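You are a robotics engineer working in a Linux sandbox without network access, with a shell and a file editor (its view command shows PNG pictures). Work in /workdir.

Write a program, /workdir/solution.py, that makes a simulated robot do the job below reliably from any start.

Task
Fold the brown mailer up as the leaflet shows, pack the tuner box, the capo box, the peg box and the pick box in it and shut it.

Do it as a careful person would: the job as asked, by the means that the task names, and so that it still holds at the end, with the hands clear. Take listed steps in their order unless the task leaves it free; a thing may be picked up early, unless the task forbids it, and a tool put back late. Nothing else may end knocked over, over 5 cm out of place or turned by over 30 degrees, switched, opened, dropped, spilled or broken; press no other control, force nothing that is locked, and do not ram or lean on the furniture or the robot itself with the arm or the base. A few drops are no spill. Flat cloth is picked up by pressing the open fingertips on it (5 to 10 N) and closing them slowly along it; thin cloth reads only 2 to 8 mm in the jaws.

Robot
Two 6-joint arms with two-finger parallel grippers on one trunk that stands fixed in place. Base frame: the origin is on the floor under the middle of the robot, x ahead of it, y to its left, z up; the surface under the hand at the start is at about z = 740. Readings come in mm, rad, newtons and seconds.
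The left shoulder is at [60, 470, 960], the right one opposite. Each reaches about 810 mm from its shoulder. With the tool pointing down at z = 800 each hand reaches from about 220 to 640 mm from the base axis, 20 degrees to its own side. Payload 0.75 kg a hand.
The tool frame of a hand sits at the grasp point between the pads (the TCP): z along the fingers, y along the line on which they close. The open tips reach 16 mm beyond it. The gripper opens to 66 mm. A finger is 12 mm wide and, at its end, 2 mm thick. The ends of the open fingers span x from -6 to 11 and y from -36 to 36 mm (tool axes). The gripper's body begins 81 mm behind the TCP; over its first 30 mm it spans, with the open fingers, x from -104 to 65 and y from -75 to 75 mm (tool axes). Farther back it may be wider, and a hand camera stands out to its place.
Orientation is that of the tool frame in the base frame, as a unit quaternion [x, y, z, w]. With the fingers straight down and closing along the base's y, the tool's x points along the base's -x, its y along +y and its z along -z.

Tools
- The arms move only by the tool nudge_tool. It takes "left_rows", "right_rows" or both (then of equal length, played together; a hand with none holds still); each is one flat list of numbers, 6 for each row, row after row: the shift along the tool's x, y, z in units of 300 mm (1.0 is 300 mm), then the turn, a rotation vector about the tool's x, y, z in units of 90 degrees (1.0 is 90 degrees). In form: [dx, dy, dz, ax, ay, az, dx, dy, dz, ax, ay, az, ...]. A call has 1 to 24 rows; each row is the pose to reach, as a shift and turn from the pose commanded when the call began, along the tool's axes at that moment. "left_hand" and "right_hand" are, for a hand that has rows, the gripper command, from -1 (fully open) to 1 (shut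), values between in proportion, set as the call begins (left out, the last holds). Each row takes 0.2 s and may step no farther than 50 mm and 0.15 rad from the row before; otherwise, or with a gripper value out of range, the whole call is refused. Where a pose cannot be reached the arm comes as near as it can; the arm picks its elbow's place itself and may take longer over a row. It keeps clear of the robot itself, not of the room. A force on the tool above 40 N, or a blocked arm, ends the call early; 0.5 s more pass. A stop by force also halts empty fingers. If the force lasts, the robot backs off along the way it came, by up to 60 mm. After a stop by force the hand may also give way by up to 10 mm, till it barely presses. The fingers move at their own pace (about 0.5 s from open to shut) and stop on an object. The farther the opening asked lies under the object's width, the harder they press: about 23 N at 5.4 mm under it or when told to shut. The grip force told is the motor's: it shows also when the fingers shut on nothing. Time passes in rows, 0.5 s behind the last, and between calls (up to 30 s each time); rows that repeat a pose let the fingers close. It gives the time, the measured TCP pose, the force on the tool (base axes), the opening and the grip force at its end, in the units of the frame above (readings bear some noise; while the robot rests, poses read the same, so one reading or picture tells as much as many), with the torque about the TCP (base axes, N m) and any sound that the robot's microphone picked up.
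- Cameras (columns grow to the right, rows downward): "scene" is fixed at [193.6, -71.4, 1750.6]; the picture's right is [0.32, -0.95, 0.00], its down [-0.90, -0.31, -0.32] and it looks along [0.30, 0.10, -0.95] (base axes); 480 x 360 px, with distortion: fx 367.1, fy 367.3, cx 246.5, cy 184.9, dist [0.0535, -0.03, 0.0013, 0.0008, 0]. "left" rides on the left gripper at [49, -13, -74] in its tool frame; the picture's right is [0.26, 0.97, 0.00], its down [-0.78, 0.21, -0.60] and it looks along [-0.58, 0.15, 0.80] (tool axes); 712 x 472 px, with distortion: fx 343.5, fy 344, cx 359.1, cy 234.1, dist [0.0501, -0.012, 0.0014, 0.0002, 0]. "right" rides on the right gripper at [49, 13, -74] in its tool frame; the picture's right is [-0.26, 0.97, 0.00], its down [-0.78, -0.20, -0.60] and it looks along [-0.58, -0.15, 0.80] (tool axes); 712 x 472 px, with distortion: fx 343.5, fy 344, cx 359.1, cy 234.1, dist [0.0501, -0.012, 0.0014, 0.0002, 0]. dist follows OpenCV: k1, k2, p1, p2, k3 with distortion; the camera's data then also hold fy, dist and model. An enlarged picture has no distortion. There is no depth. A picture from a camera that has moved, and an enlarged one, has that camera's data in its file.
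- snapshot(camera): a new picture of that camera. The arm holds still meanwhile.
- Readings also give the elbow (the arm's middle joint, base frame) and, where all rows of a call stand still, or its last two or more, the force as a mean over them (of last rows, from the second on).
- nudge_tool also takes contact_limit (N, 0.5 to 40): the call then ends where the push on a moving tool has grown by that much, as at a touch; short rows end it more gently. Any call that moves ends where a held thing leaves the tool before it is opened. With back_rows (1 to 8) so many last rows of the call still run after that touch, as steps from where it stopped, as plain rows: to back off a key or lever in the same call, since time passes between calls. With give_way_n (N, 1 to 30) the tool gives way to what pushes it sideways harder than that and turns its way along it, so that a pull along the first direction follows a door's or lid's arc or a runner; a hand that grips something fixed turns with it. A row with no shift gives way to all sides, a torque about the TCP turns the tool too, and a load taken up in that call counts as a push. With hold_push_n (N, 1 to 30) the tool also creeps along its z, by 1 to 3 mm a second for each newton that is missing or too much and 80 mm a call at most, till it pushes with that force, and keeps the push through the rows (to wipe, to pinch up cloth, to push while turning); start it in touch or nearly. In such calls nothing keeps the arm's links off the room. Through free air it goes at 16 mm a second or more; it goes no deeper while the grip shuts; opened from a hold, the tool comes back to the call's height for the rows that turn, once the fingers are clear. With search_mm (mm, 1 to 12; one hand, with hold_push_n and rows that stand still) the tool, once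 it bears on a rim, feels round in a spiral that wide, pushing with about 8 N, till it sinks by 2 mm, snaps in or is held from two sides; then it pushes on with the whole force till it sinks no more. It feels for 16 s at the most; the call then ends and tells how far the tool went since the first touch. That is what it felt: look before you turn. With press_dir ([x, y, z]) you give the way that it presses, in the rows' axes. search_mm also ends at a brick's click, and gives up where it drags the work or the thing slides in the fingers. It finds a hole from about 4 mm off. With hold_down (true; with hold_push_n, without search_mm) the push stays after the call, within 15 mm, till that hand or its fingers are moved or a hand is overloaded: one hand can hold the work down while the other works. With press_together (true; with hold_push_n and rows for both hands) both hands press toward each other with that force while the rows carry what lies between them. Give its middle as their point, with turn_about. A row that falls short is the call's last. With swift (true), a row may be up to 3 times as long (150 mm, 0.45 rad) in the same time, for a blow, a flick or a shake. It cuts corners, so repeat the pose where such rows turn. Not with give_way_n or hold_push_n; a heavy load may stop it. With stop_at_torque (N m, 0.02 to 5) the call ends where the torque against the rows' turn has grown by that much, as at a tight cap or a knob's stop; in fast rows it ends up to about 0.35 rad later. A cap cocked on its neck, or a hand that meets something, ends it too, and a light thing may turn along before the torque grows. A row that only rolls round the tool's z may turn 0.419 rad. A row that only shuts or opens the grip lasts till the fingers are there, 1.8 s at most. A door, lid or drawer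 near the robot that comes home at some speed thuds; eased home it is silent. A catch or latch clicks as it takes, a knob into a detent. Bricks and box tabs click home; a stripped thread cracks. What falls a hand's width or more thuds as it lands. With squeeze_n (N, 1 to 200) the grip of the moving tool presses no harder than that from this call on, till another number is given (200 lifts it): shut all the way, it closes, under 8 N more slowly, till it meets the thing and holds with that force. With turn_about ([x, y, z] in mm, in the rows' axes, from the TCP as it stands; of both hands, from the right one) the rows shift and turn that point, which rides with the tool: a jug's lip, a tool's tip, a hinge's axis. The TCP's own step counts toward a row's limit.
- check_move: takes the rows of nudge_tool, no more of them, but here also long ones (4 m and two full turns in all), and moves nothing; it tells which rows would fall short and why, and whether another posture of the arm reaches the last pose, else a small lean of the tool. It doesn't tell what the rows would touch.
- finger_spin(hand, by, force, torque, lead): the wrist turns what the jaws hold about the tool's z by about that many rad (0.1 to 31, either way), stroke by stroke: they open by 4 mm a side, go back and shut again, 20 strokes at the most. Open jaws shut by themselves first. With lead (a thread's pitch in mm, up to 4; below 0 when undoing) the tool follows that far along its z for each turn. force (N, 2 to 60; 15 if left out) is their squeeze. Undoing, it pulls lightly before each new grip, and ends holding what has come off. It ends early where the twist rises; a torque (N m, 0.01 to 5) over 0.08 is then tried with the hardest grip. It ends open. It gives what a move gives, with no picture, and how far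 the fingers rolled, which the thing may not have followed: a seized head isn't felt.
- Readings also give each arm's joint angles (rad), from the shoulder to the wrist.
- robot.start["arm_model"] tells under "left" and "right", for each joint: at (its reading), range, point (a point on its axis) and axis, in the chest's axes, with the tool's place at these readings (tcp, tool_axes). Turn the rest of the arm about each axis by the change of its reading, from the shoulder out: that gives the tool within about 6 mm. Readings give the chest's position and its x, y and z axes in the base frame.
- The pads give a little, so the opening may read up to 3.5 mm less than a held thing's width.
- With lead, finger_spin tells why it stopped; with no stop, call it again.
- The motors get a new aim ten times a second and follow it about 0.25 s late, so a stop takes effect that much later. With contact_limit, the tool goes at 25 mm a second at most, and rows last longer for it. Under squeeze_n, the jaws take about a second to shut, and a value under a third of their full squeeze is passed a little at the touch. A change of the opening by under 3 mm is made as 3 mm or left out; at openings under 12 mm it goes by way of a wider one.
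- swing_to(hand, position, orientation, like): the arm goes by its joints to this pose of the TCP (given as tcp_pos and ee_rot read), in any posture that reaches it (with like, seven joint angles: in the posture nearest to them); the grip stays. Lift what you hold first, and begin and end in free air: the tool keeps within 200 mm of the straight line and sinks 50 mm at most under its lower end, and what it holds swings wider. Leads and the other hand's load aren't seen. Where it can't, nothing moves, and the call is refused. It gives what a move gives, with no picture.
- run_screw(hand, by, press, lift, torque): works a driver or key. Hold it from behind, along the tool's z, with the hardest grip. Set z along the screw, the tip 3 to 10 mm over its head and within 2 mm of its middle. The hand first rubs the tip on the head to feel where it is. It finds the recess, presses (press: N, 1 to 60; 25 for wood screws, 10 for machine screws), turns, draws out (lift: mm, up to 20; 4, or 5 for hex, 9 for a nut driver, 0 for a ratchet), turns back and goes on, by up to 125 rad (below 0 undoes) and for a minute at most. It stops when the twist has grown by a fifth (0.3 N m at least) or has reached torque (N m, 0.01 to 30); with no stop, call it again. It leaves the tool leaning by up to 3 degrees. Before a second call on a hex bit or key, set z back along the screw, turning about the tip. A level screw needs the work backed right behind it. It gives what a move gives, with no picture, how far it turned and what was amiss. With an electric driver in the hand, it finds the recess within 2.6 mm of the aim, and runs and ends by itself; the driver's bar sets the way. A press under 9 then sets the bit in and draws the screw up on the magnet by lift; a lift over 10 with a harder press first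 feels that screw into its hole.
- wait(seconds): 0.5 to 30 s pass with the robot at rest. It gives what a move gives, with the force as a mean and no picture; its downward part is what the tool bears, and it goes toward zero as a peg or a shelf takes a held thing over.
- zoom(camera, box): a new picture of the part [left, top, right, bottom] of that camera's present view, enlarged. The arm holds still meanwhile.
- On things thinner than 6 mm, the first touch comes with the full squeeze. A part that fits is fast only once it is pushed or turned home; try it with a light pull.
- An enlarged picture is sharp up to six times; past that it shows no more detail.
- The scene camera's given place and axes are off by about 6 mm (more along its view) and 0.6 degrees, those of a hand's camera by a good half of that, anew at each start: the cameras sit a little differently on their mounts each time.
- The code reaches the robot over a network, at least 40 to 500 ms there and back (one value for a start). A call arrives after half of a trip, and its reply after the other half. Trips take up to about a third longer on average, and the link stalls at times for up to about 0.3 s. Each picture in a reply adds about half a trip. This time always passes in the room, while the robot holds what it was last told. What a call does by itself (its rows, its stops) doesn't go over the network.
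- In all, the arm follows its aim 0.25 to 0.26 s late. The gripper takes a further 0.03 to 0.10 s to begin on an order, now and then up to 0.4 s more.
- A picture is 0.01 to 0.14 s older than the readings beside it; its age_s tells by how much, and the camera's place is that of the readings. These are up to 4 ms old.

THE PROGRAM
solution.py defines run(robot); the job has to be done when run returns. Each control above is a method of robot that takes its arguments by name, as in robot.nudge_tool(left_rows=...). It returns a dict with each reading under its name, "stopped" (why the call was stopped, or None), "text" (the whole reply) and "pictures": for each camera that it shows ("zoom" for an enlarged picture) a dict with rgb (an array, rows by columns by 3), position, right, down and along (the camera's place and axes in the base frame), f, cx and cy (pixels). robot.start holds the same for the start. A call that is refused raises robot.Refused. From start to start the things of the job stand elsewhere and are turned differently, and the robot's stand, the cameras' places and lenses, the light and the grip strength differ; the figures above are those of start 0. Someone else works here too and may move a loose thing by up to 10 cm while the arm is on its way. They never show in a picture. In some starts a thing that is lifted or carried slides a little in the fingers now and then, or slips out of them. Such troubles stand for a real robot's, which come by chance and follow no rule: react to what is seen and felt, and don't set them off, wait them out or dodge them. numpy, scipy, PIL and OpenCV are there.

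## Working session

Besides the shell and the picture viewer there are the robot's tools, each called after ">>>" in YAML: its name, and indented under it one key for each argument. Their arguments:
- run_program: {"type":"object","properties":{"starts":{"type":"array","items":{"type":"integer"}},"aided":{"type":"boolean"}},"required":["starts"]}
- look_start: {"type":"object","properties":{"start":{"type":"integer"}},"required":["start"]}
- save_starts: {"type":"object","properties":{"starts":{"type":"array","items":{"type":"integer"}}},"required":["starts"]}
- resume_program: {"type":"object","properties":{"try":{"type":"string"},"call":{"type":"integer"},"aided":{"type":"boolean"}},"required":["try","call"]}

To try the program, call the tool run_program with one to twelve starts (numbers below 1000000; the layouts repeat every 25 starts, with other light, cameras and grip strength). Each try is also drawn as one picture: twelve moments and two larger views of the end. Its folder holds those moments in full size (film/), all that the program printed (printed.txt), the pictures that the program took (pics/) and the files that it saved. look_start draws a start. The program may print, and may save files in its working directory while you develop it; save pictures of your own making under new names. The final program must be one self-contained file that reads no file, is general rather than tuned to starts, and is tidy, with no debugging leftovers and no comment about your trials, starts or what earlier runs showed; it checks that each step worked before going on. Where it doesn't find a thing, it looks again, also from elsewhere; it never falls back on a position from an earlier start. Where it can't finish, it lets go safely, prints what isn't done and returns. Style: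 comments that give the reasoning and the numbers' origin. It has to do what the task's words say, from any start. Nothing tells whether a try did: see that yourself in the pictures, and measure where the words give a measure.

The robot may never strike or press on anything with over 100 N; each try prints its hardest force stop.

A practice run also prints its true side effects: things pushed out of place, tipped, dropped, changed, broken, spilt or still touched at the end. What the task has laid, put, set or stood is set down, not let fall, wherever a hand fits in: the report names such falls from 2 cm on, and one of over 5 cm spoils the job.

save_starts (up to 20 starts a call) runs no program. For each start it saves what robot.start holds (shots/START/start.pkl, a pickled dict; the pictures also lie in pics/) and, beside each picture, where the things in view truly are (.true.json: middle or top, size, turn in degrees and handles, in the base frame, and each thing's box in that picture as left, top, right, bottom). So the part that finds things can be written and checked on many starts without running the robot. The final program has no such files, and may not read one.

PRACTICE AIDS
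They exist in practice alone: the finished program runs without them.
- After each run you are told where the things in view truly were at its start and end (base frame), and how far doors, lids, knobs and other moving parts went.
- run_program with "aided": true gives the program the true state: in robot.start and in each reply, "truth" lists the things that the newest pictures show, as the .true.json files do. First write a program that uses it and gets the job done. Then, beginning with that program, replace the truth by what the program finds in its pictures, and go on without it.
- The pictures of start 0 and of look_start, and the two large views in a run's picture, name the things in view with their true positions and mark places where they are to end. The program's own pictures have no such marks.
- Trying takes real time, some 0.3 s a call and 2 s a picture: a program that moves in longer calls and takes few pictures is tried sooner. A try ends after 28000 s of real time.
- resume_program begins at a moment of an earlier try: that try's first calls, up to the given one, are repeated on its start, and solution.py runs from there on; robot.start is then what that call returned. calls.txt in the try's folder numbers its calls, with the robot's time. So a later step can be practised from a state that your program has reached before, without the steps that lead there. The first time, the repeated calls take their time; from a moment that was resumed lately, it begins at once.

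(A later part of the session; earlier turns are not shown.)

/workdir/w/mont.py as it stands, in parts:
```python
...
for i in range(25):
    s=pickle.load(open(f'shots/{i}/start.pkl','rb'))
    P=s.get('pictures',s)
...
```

```bash
cd /workdir; ls -R runs/003_start0; cat runs/003_start0/calls.txt; cat runs/003_start0/truth1.json | python3 -c "
import json,sys
for t in json.load(sys.stdin): print(t)"
```

```text
runs/003_start0:
calls.txt
film
film.png
pics
printed.txt
solution.py
truth0.json
truth1.json

runs/003_start0/film:
00_0s.png
01_0s.png
02_0s.png
03_2s.png
04_2s.png
05_2s.png
06_2s.png
07_2s.png
08_2s.png
09_3s.png
10_3s.png
11_3s.png

runs/003_start0/pics:
000_left.json
000_left.png
000_right.json
000_right.png
000_scene.json
000_scene.png
002_scene.json
002_scene.png
003_zoom.json
003_zoom.png
004_zoom.json
004_zoom.png
005_zoom.json
005_zoom.png
006_zoom.json
006_zoom.png
007_zoom.json
007_zoom.png
008_zoom.json
008_zoom.png
009_zoom.json
009_zoom.png
010_zoom.json
010_zoom.png
011_zoom.json
011_zoom.png
1 2.2 s nudge_tool
2 2.2 s snapshot
3 2.3 s zoom
4 2.4 s zoom
5 2.5 s zoom
6 2.6 s zoom
7 2.6 s zoom
8 2.7 s zoom
9 2.8 s zoom
10 2.9 s zoom
11 3.0 s zoom
{'name': 'brown mailer', 'centre': [350.0, 24.0, 741.0], 'size': [186.0, 111.0, 3.0], 'yaw': -76.0, 'tilt': 0, 'foot_top_z': [740.0, 743.0]}
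{'name': 'tuner box', 'centre': [464.0, 289.0, 750.0], 'size': [58.0, 34.0, 20.0], 'yaw': -63.0, 'tilt': 0, 'foot_top_z': [740.0, 760.0]}
{'name': 'brown mailer inside', 'top': [354.0, 25.0, 743.0], 'size': [142.0, 84.0], 'yaw': -76.0}
{'name': 'capo box', 'centre': [688.0, 256.0, 749.0], 'size': [52.0, 34.0, 18.0], 'yaw': -87.0, 'tilt': 0, 'foot_top_z': [740.0, 758.0]}
{'name': 'peg box', 'centre': [553.0, -230.0, 750.0], 'size': [58.0, 34.0, 20.0], 'yaw': -60.0, 'tilt': 0, 'foot_top_z': [740.0, 760.0]}
{'name': 'pick box', 'centre': [440.0, -233.0, 749.0], 'size': [52.0, 34.0, 18.0], 'yaw': -106.0, 'tilt': 0, 'foot_top_z': [740.0, 758.0]}
{'name': 'brown mailer left inner wall', 'centre': [304.0, 203.0, 741.0], 'handles': [[299.0, 223.0, 741.0]], 'moves': 'turns', 'axis': [0.97, 0.25, 0.0], 'pivot': [311.0, 176.0, 741.0], 'now': 0.0, 'shut_open': [90.0, 0.0]}
{'name': 'brown mailer right inner wall', 'centre': [396.0, -155.0, 741.0], 'handles': [[401.0, -175.0, 741.0]], 'moves': 'turns', 'axis': [-0.97, -0.25, 0.0], 'pivot': [389.0, -128.0, 741.0], 'now': 0.0, 'shut_open': [90.0, 0.0]}
{'name': 'brown mailer left wall top', 'centre': [312.0, 173.0, 741.0], 'moves': 'turns', 'axis': [0.97, 0.25, 0.0], 'pivot': [313.0, 170.0, 741.0], 'now': 0.0, 'shut_open': [90.0, 0.0]}
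{'name': 'brown mailer right wall top', 'centre': [388.0, -125.0, 741.0], 'moves': 'turns', 'axis': [-0.97, -0.25, 0.0], 'pivot': [387.0, -122.0, 741.0], 'now': 0.0, 'shut_open': [90.0, 0.0]}
{'name': 'brown mailer right front ear', 'centre': [298.0, -107.0, 741.0], 'handles': [[307.0, -125.0, 741.0]], 'moves': 'turns', 'axis': [-0.97, -0.25, 0.0], 'pivot': [290.0, -84.0, 741.0], 'now': -0.0, 'shut_open': [90.0, 0.0]}
{'name': 'brown mailer left back ear', 'centre': [402.0, 155.0, 741.0], 'handles': [[393.0, 173.0, 741.0]], 'moves': 'turns', 'axis': [0.97, 0.25, 0.0], 'pivot': [410.0, 132.0, 741.0], 'now': 0.0, 'shut_open': [90.0, 0.0]}
{'name': 'brown mailer left outer wall', 'centre': [320.0, 142.0, 741.0], 'moves': 'turns', 'axis': [0.97, 0.25, 0.0], 'pivot': [327.0, 114.0, 741.0], 'now': -0.0, 'shut_open': [90.0, 0.0]}
{'name': 'brown mailer right outer wall', 'centre': [380.0, -94.0, 741.0], 'moves': 'turns', 'axis': [-0.97, -0.25, 0.0], 'pivot': [373.0, -66.0, 741.0], 'now': -0.0, 'shut_open': [90.0, 0.0]}
{'name': 'brown mailer left lid wing', 'centre': [487.0, 165.0, 741.0], 'handles': [[493.0, 186.0, 741.0]], 'moves': 'turns', 'axis': [0.97, 0.25, 0.0], 'pivot': [489.0, 144.0, 741.0], 'now': 0.0, 'shut_open': [90.0, 0.0]}
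{'name': 'brown mailer left front ear', 'centre': [242.0, 114.0, 741.0], 'handles': [[241.0, 134.0, 741.0]], 'moves': 'turns', 'axis': [0.97, 0.25, 0.0], 'pivot': [246.0, 90.0, 741.0], 'now': -0.0, 'shut_open': [90.0, 0.0]}
```

View /workdir/runs/003_start0/film.png

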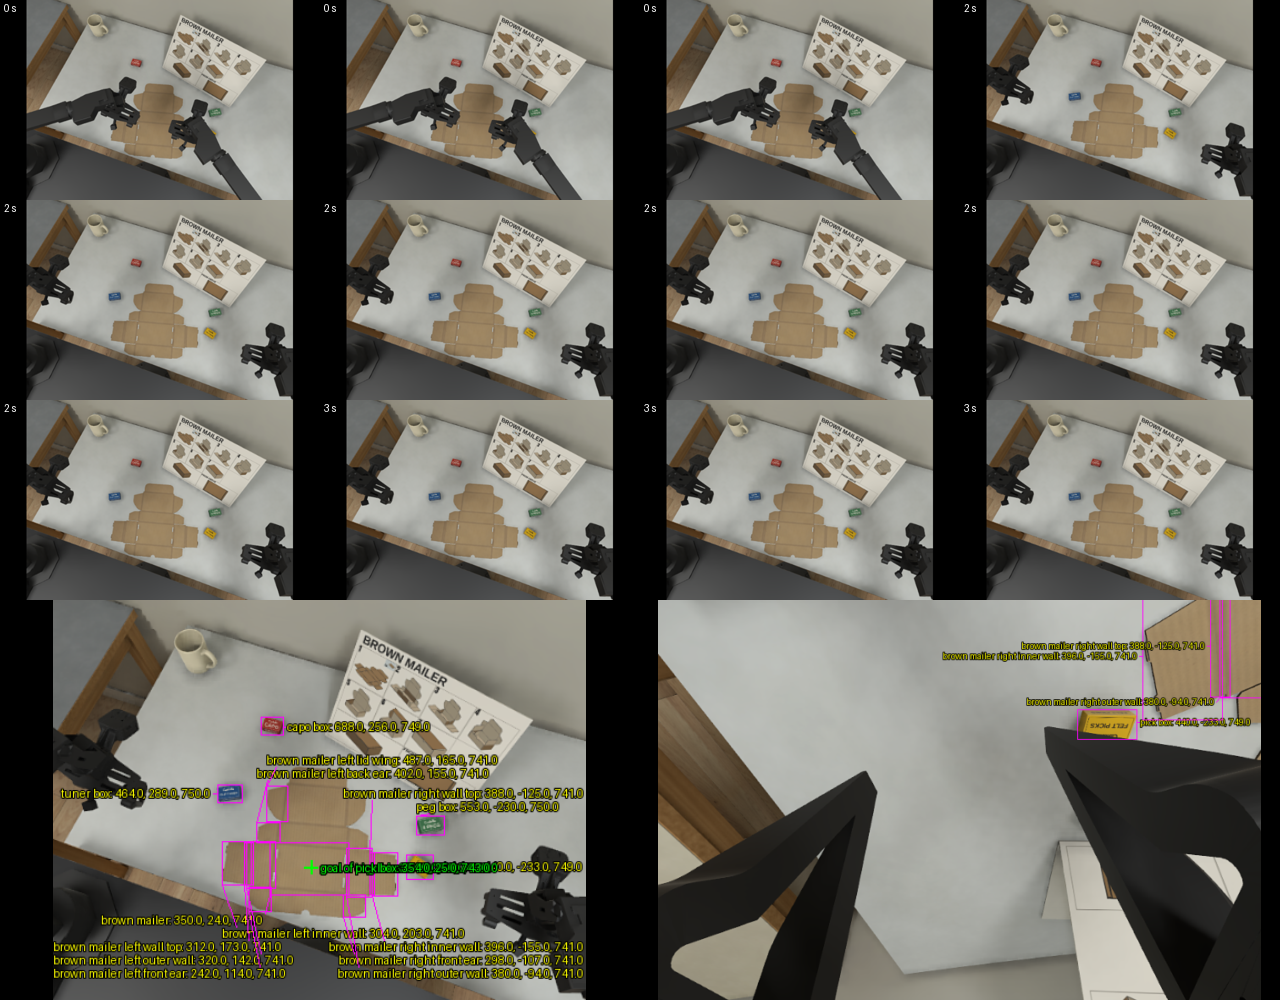

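```bash
cd /workdir; python3 - <<'E'
import cv2,numpy as np
def mont(fs,out,cols,h=480):
    ims=[cv2.imread(f) for f in fs]
    print([i.shape for i in ims])
    W=max(i.shape[1] for i in ims);H=max(i.shape[0] for i in ims)
    o=[]
    for i in ims:
        z=np.zeros((H,W,3),np.uint8); z[:i.shape[0],:i.shape[1]]=i; o.append(z)
    while len(o)%cols: o.append(np.zeros((H,W,3),np.uint8))
    M=np.vstack([np.hstack(o[r:r+cols]) for r in range(0,len(o),cols)])
    cv2.imwrite(out,cv2.resize(M,None,fx=1.6,fy=1.6,interpolation=cv2.INTER_CUBIC))
d='runs/003_start0/pics/'
mont([d+f'{i:03d}_zoom.png' for i in (4,5,6,7)],'w/a.png',2)
mont([d+f'{i:03d}_zoom.png' for i in (8,9,10,11)],'w/b.png',2)
E
```

```text
[(358, 480, 3), (358, 480, 3), (358, 480, 3), (358, 480, 3)]
[(358, 480, 3), (358, 480, 3), (358, 480, 3), (358, 480, 3)]
```

View /workdir/w/a.png

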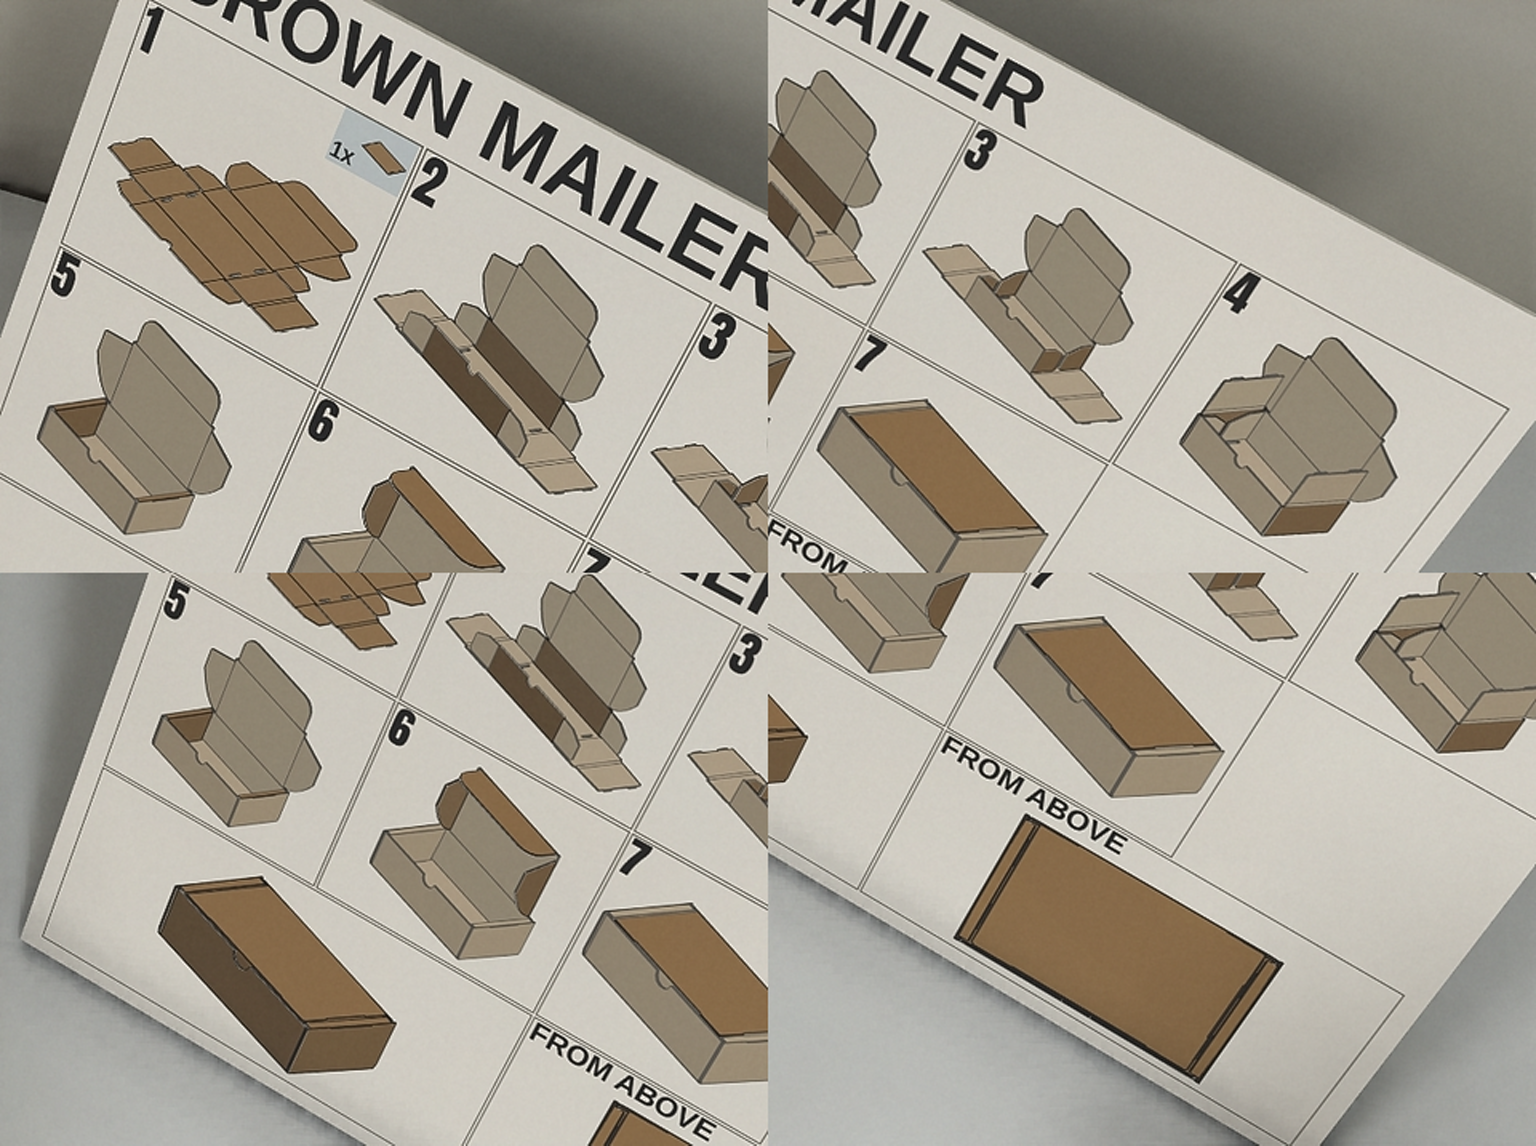

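View /workdir/w/b.png

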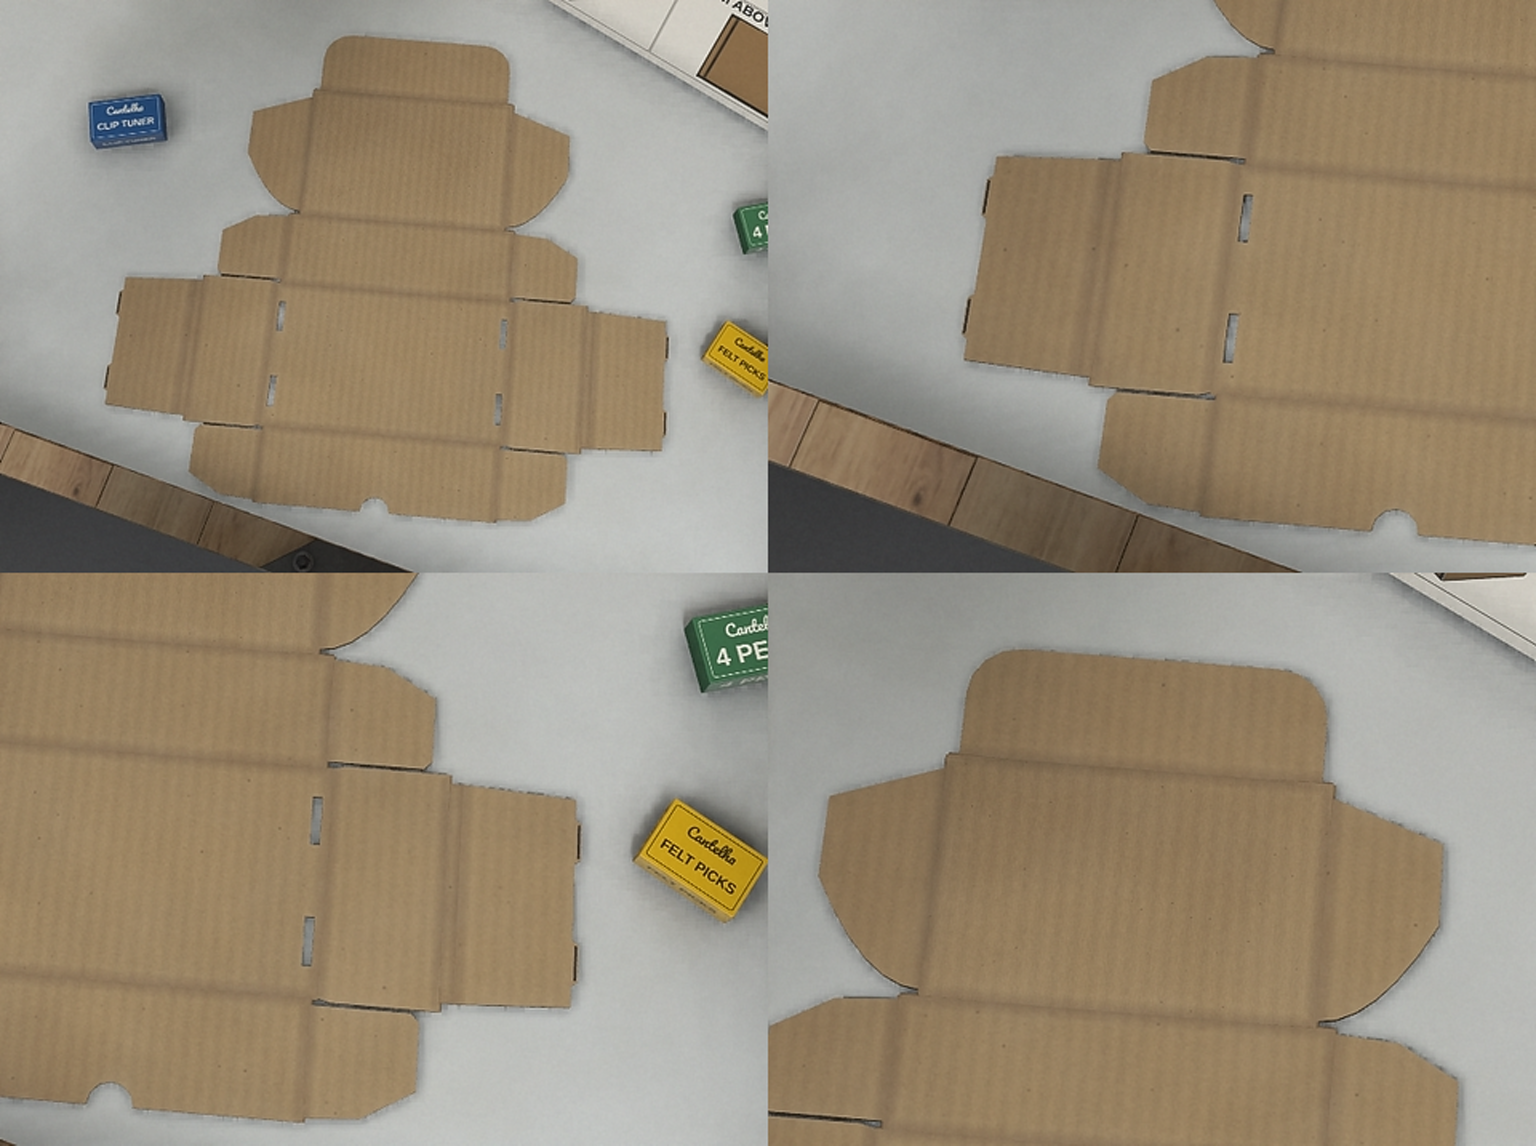

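```bash
cd /workdir; python3 - <<'E'
import json, numpy as np, collections
D=collections.defaultdict(lambda: collections.defaultdict(list))
for i in range(25):
    T={}
    for c in ['scene','left','right']:
        for t in json.load(open(f'/workdir/shots/{i}/pics/000_{c}.true.json'))['things']:
            T[t['name']]=t
    m=T['brown mailer']; a=np.radians(m['yaw']+90)
    R=np.array([[np.cos(a),np.sin(a),0],[-np.sin(a),np.cos(a),0],[0,0,1]])
    for n,t in T.items():
        if not n.startswith('brown mailer '): continue
        for k in ('centre','pivot','top'):
            if k in t: D[n][k].append(R@(np.array(t[k])-m['centre']))
        if 'handles' in t: D[n]['h'].append(R@(np.array(t['handles'][0])-m['centre']))
        if 'axis' in t: D[n]['axis'].append(R@(np.array(t['axis'])))
        if 'shut_open' in t: D[n]['so'].append(t['shut_open'])
        if 'now' in t: D[n]['now'].append([t['now']])
for n in sorted(D):
    print(n,len(D[n]['now']),{k:np.round(np.mean(v,0),1).tolist() for k,v in D[n].items() if v})
E
```

```text
brown mailer back wall 9 {'centre': [84.2, -0.1, 0.0], 'pivot': [55.6, 0.1, 0.0], 'axis': [0.0, -1.0, 0.0], 'so': [90.0, 0.0], 'now': [0.0]}
brown mailer front wall 11 {'centre': [-83.6, 0.1, 0.0], 'pivot': [-55.3, 0.0, 0.0], 'axis': [-0.0, 1.0, 0.0], 'so': [90.0, 0.0], 'now': [0.0]}
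brown mailer inside 0 {'top': [4.1, 0.0, 2.0]}
brown mailer left back ear 21 {'centre': [82.6, 114.4, 0.0], 'pivot': [84.7, 90.0, 0.0], 'h': [78.8, 133.5, 0.0], 'axis': [1.0, 0.0, 0.0], 'so': [90.0, 0.0], 'now': [0.0]}
brown mailer left front ear 16 {'centre': [-82.5, 114.4, 0.0], 'pivot': [-84.7, 89.9, 0.0], 'h': [-78.6, 133.4, 0.0], 'axis': [1.0, 0.0, 0.0], 'so': [90.0, 0.0], 'now': [0.0]}
brown mailer left inner wall 21 {'centre': [-0.1, 185.1, 0.0], 'pivot': [-0.1, 157.0, 0.0], 'h': [0.0, 205.3, 0.0], 'axis': [1.0, 0.0, 0.0], 'so': [90.0, 0.0], 'now': [0.0]}
brown mailer left lid wing 12 {'centre': [167.3, 103.0, 0.0], 'pivot': [164.9, 82.1, 0.0], 'h': [178.9, 122.1, 0.0], 'axis': [1.0, 0.0, 0.0], 'so': [90.0, 0.0], 'now': [0.0]}
brown mailer left outer wall 25 {'centre': [-0.0, 122.0, 0.0], 'pivot': [0.0, 93.3, 0.0], 'axis': [1.0, 0.0, 0.0], 'so': [90.0, 0.0], 'now': [0.0]}
brown mailer left wall top 25 {'centre': [-0.0, 153.9, 0.0], 'pivot': [-0.0, 150.4, 0.0], 'axis': [1.0, 0.0, 0.0], 'so': [90.0, 0.0], 'now': [0.0]}
brown mailer lid 2 {'centre': [166.6, -0.1, 0.0], 'pivot': [112.3, -0.2, 0.0], 'axis': [-0.0, -1.0, 0.0], 'so': [90.0, 0.0], 'now': [0.0]}
brown mailer right back ear 17 {'centre': [82.6, -114.4, 0.0], 'pivot': [84.7, -89.9, 0.0], 'h': [78.7, -133.3, 0.0], 'axis': [-1.0, -0.0, 0.0], 'so': [90.0, 0.0], 'now': [0.0]}
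brown mailer right front ear 14 {'centre': [-82.6, -114.1, 0.0], 'pivot': [-84.7, -89.9, 0.0], 'h': [-78.9, -133.3, 0.0], 'axis': [-1.0, 0.0, 0.0], 'so': [90.0, 0.0], 'now': [0.0]}
brown mailer right inner wall 24 {'centre': [0.1, -185.2, 0.0], 'pivot': [0.1, -157.0, 0.0], 'h': [0.1, -205.4, 0.0], 'axis': [-1.0, -0.0, 0.0], 'so': [90.0, 0.0], 'now': [0.0]}
brown mailer right lid wing 8 {'centre': [167.0, -103.2, 0.0], 'pivot': [164.4, -82.3, 0.0], 'h': [178.5, -122.3, 0.0], 'axis': [-1.0, 0.0, 0.0], 'so': [90.0, 0.0], 'now': [0.0]}
brown mailer right outer wall 20 {'centre': [0.2, -122.0, 0.0], 'pivot': [0.1, -93.3, 0.0], 'axis': [-1.0, 0.0, 0.0], 'so': [90.0, 0.0], 'now': [0.0]}
brown mailer right wall top 25 {'centre': [0.0, -153.9, 0.0], 'pivot': [0.1, -150.3, 0.0], 'axis': [-1.0, -0.0, 0.0], 'so': [90.0, 0.0], 'now': [0.0]}
```

View /workdir/w/m1.png

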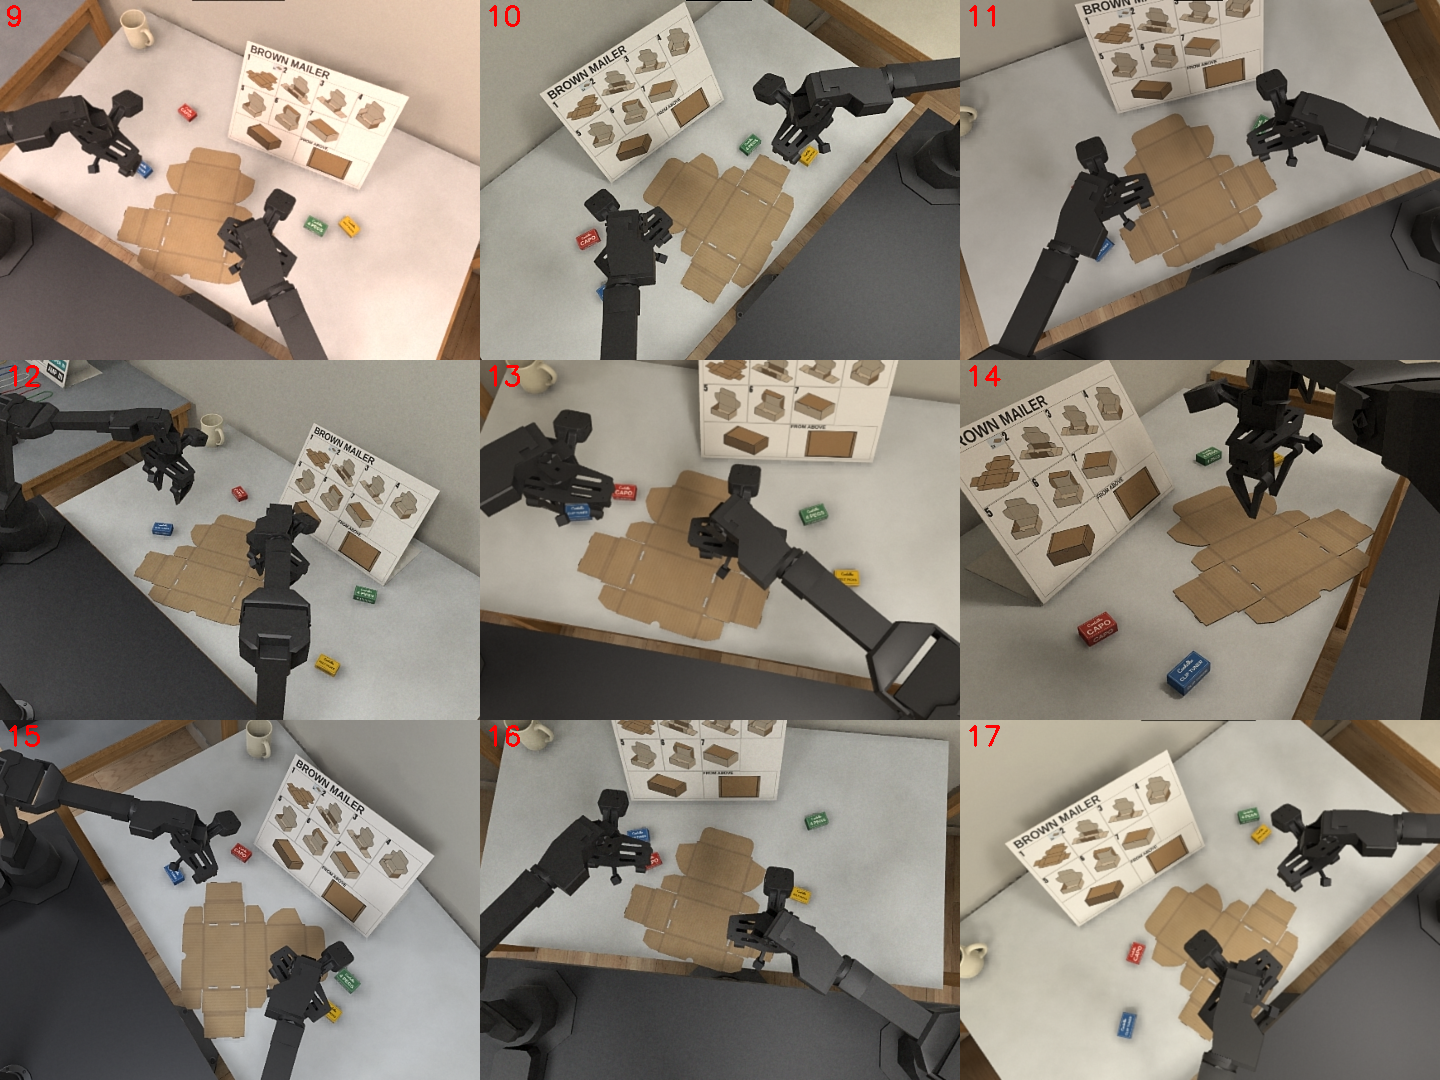

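View /workdir/w/m2.png

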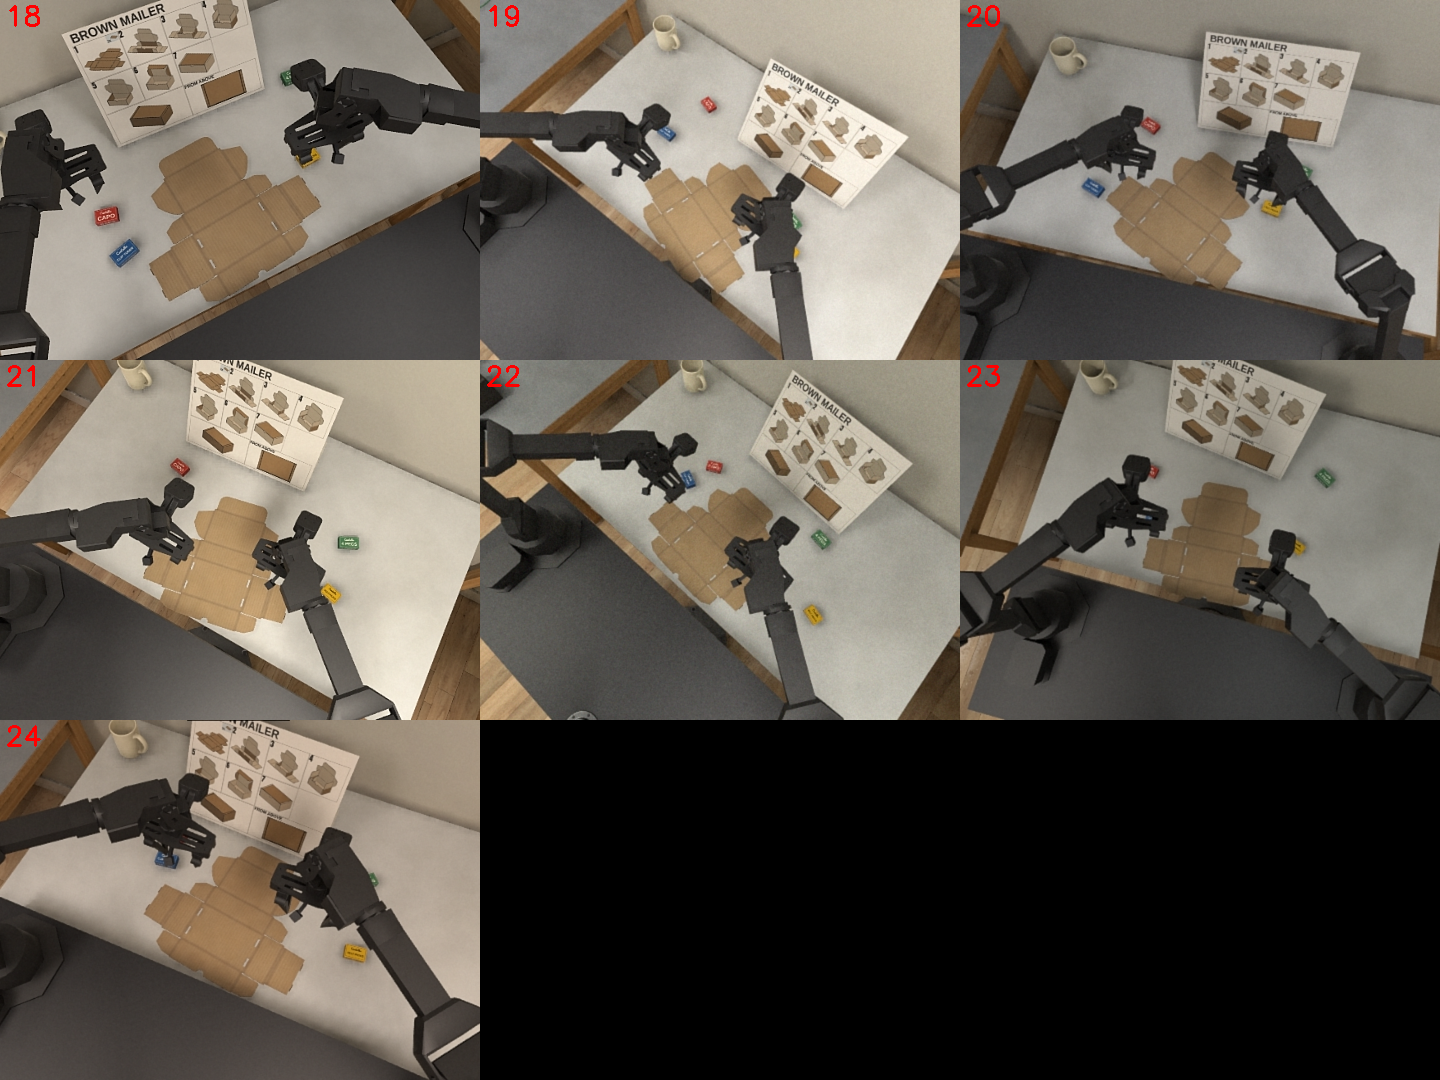

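```bash
cd /workdir; cat > w/top.py <<'E'
import pickle, numpy as np, cv2, sys, json
def proj(c,P):
    d=np.asarray(P,float)-np.array(c['position'])
    x=d@np.array(c['right']);y=d@np.array(c['down']);z=d@np.array(c['along'])
    x=x/z;y=y/z
    if 'dist' in c and c['dist'] is not None:
        k1,k2,p1,p2,k3=c['dist'];r2=x*x+y*y
        g=1+k1*r2+k2*r2*r2+k3*r2**3
        x,y=x*g+2*p1*x*y+p2*(r2+2*x*x),y*g+p1*(r2+2*y*y)+2*p2*x*y
    return np.stack([c['f']*x+c['cx'],c.get('fy',c['f'])*y+c['cy']],-1)
def top(c,x0=100,x1=900,y0=-500,y1=500,s=0.5,z=740):
    xs=np.arange(x1,x0,-1/s);ys=np.arange(y1,y0,-1/s)
    X,Y=np.meshgrid(xs,ys,indexing='ij')
    uv=proj(c,np.stack([X,Y,0*X+z],-1)).astype(np.float32)
    return cv2.remap(c['rgb'],uv[...,0],uv[...,1],cv2.INTER_CUBIC)
if __name__=='__main__':
    ims=[]
    for i in range(25):
        s=pickle.load(open(f'shots/{i}/start.pkl','rb'))
        c=s['scene']
        print(i,c['position'],c['along'],c['f'],c['rgb'].shape,s['left']['rgb'].shape,s['left']['f'],s['left_tcp_pos'],s['right_tcp_pos'],s['arm_model']['left']['point'][1],s['chest position'])
        im=top(c,s=0.36)
        for x in (200,300): cv2.line(im,(0,int((900-x)*.36)),(400,int((900-x)*.36)),(255,0,0),1)
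        cv2.putText(im,str(i),(5,25),0,0.9,(255,0,0),2)
        ims.append(im)
    cv2.imwrite('w/a.png',np.vstack([np.hstack(ims[r*5:r*5+5]) for r in range(5)])[:,:,::-1])
E
python3 w/top.py
```

```text
Traceback (most recent call last):
  File "/workdir/w/top.py", line 20, in <module>
    c=s['scene']
      ~^^^^^^^^^
KeyError: 'scene'
```

View /workdir/w/a.png

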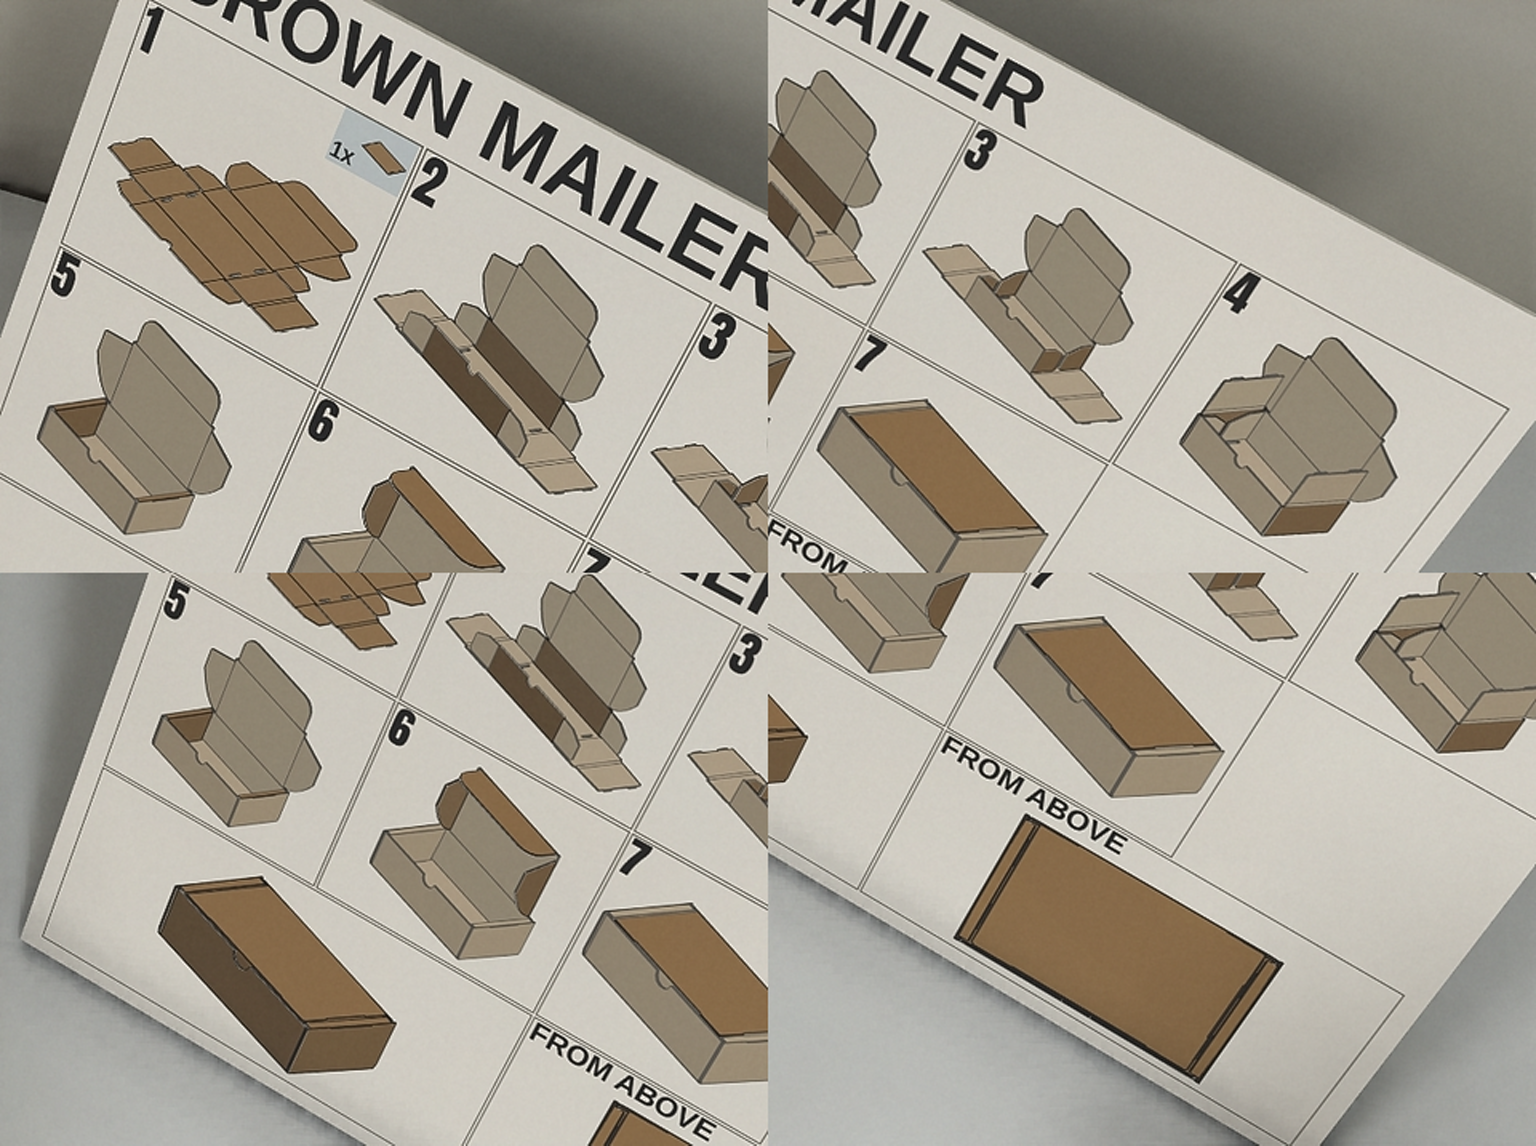

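```bash
cd /workdir; sed -i "s/c=s\['scene'\]/c=s['pictures']['scene']/; s/s\['left'\]/s['pictures']['left']/g" w/top.py; python3 w/top.py
```

```text
0 [ 193.6  -71.4 1750.6] [ 0.3043  0.1045 -0.9468] 367.1 (360, 480, 3) (472, 712, 3) 343.5 [326.1, 135.3, 1017.8] [331.8, -118.0, 992.0] [60.0, 470.0, 0.0] [0.1, -0.1, 959.8]
1 [  95.   158.5 2064.6] [ 0.2294 -0.1407 -0.9631] 488.5 (360, 480, 3) (472, 712, 3) 343.5 [378.5, 175.2, 984.1] [315.2, -159.2, 1058.7] [60.0, 470.0, 0.0] [0.1, -0.0, 960.2]
2 [ 241.8 -112.9 1745.9] [ 0.2517  0.0642 -0.9657] 364.6 (360, 480, 3) (472, 712, 3) 343.5 [384.4, 161.8, 981.5] [313.5, -162.8, 1068.0] [60.0, 470.0, 0.0] [0.0, -0.1, 959.9]
3 [  74.3  -99.5 2106.2] [ 0.2418  0.045  -0.9693] 488.5 (360, 480, 3) (472, 712, 3) 343.5 [333.5, 115.4, 1036.7] [353.4, -222.8, 1055.9] [60.0, 470.0, 0.0] [0.0, -0.1, 960.0]
4 [  22.6 -162.6 2039.2] [ 0.3329  0.1053 -0.9371] 488.5 (360, 480, 3) (472, 712, 3) 343.5 [363.2, 205.1, 1025.6] [278.1, -76.0, 1060.0] [60.0, 470.0, 0.0] [-0.1, -0.1, 960.0]
5 [ 251.5 -192.4 1697.8] [ 0.1321  0.2376 -0.9623] 333.1 (360, 480, 3) (472, 712, 3) 343.5 [311.9, 166.1, 1062.2] [328.8, -127.7, 1021.5] [60.0, 470.0, 0.0] [-0.1, 0.2, 960.1]
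6 [  97.8 -316.  2029.1] [ 0.2424  0.2493 -0.9376] 468.4 (360, 480, 3) (472, 712, 3) 343.5 [369.9, 192.9, 991.2] [330.7, -122.9, 1019.5] [60.0, 470.0, 0.0] [-0.1, 0.1, 960.1]
7 [ 231.3 -247.4 1738.4] [ 0.2291  0.247  -0.9415] 392.3 (360, 480, 3) (472, 712, 3) 343.5 [337.5, 102.7, 1000.8] [377.5, -176.3, 1004.7] [60.0, 470.0, 0.0] [-0.1, 0.0, 959.9]
8 [ 254.5   35.5 1804.3] [ 0.1265  0.0443 -0.991 ] 384.5 (360, 480, 3) (472, 712, 3) 343.5 [353.3, 223.6, 1070.6] [270.9, -99.9, 1064.2] [60.0, 470.0, 0.0] [0.1, 0.0, 960.1]
9 [ 191.8 -194.  1780.4] [ 0.3179  0.1823 -0.9304] 383.7 (360, 480, 3) (472, 712, 3) 343.5 [352.0, 224.2, 1019.6] [322.5, -141.5, 992.6] [60.0, 470.0, 0.0] [0.1, -0.2, 960.0]
10 [ 174.9  195.8 1739.3] [ 0.2525 -0.2649 -0.9306] 376.9 (360, 480, 3) (472, 712, 3) 343.5 [399.4, 200.4, 965.5] [312.4, -164.2, 1044.7] [60.0, 470.0, 0.0] [0.2, 0.0, 959.8]
11 [ 244.9   54.8 1746.3] [ 0.1548 -0.0644 -0.9858] 374.7 (360, 480, 3) (472, 712, 3) 343.5 [380.6, 170.1, 977.3] [378.3, -174.6, 982.6] [60.0, 470.0, 0.0] [0.1, 0.1, 960.0]
12 [-149.8 -643.8 1844.1] [ 0.4624  0.4845 -0.7426] 488.5 (360, 480, 3) (472, 712, 3) 343.5 [330.7, 123.1, 1051.3] [370.1, -191.5, 971.8] [60.0, 470.0, 0.0] [-0.0, 0.1, 960.1]
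13 [  85.2 -105.6 1735.6] [ 0.3434  0.0557 -0.9376] 458.5 (360, 480, 3) (472, 712, 3) 343.5 [363.0, 206.1, 1024.2] [342.5, -80.2, 984.9] [60.0, 470.0, 0.0] [-0.2, -0.0, 959.9]
14 [ 137.8  663.  1358.2] [ 0.3653 -0.6851 -0.6302] 488.5 (360, 480, 3) (472, 712, 3) 343.5 [326.9, 132.7, 990.1] [373.2, -186.1, 1013.2] [60.0, 470.0, 0.0] [0.1, 0.0, 960.0]
15 [ 191.4 -334.3 2004.1] [ 0.2122  0.3191 -0.9237] 488.5 (360, 480, 3) (472, 712, 3) 343.5 [381.7, 168.4, 987.1] [403.6, -198.3, 973.3] [60.0, 470.0, 0.0] [0.0, -0.2, 959.9]
16 [ 251.1   17.7 1750.7] [ 0.134   0.0136 -0.9909] 363.6 (360, 480, 3) (472, 712, 3) 343.5 [415.4, 260.0, 977.2] [283.2, -55.3, 1029.9] [60.0, 470.0, 0.0] [0.0, 0.1, 959.9]
17 [ 273.3  169.3 1777.3] [ 0.2083 -0.1881 -0.9598] 391.4 (360, 480, 3) (472, 712, 3) 343.5 [274.0, 90.9, 1057.7] [370.7, -190.2, 989.5] [60.0, 470.0, 0.0] [-0.1, -0.1, 959.9]
18 [  92.7  170.5 1746.5] [ 0.3231 -0.1629 -0.9322] 433.7 (360, 480, 3) (472, 712, 3) 343.5 [470.8, 324.1, 998.5] [334.0, -113.5, 1043.8] [60.0, 470.0, 0.0] [0.0, -0.0, 960.0]
19 [ 212.3 -208.7 1764.4] [ 0.2592  0.1981 -0.9453] 324.7 (360, 480, 3) (472, 712, 3) 343.5 [321.5, 146.4, 1031.2] [376.2, -179.9, 1009.5] [60.0, 470.0, 0.0] [-0.0, 0.0, 959.9]
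20 [ -71.3 -121.  2070.6] [ 0.3929  0.0855 -0.9156] 488.5 (360, 480, 3) (472, 712, 3) 343.5 [377.2, 177.8, 980.2] [389.3, -147.9, 980.1] [60.0, 470.0, 0.0] [-0.1, -0.1, 959.8]
21 [ 227.3 -113.9 1756.7] [ 0.2379  0.1257 -0.9631] 351.2 (360, 480, 3) (472, 712, 3) 343.5 [321.0, 147.6, 1017.9] [401.7, -108.9, 965.2] [60.0, 470.0, 0.0] [-0.0, 0.2, 960.0]
22 [ 196.5 -129.7 1723.5] [ 0.2117  0.1869 -0.9593] 312.8 (360, 480, 3) (472, 712, 3) 343.5 [368.4, 247.3, 967.4] [341.7, -83.9, 1009.0] [60.0, 470.0, 0.0] [0.0, 0.2, 959.7]
23 [ 243.4   64.5 1790. ] [ 0.1246  0.0337 -0.9916] 328.4 (360, 480, 3) (472, 712, 3) 343.5 [339.8, 242.8, 1066.5] [280.0, -68.1, 1035.6] [60.0, 470.0, 0.0] [-0.1, -0.0, 959.9]
24 [  70.1  -94.2 1710.6] [ 0.3392  0.1429 -0.9298] 386.8 (360, 480, 3) (472, 712, 3) 343.5 [373.9, 185.0, 998.3] [341.2, -89.8, 1021.3] [60.0, 470.0, 0.0] [0.1, -0.1, 960.0]
```

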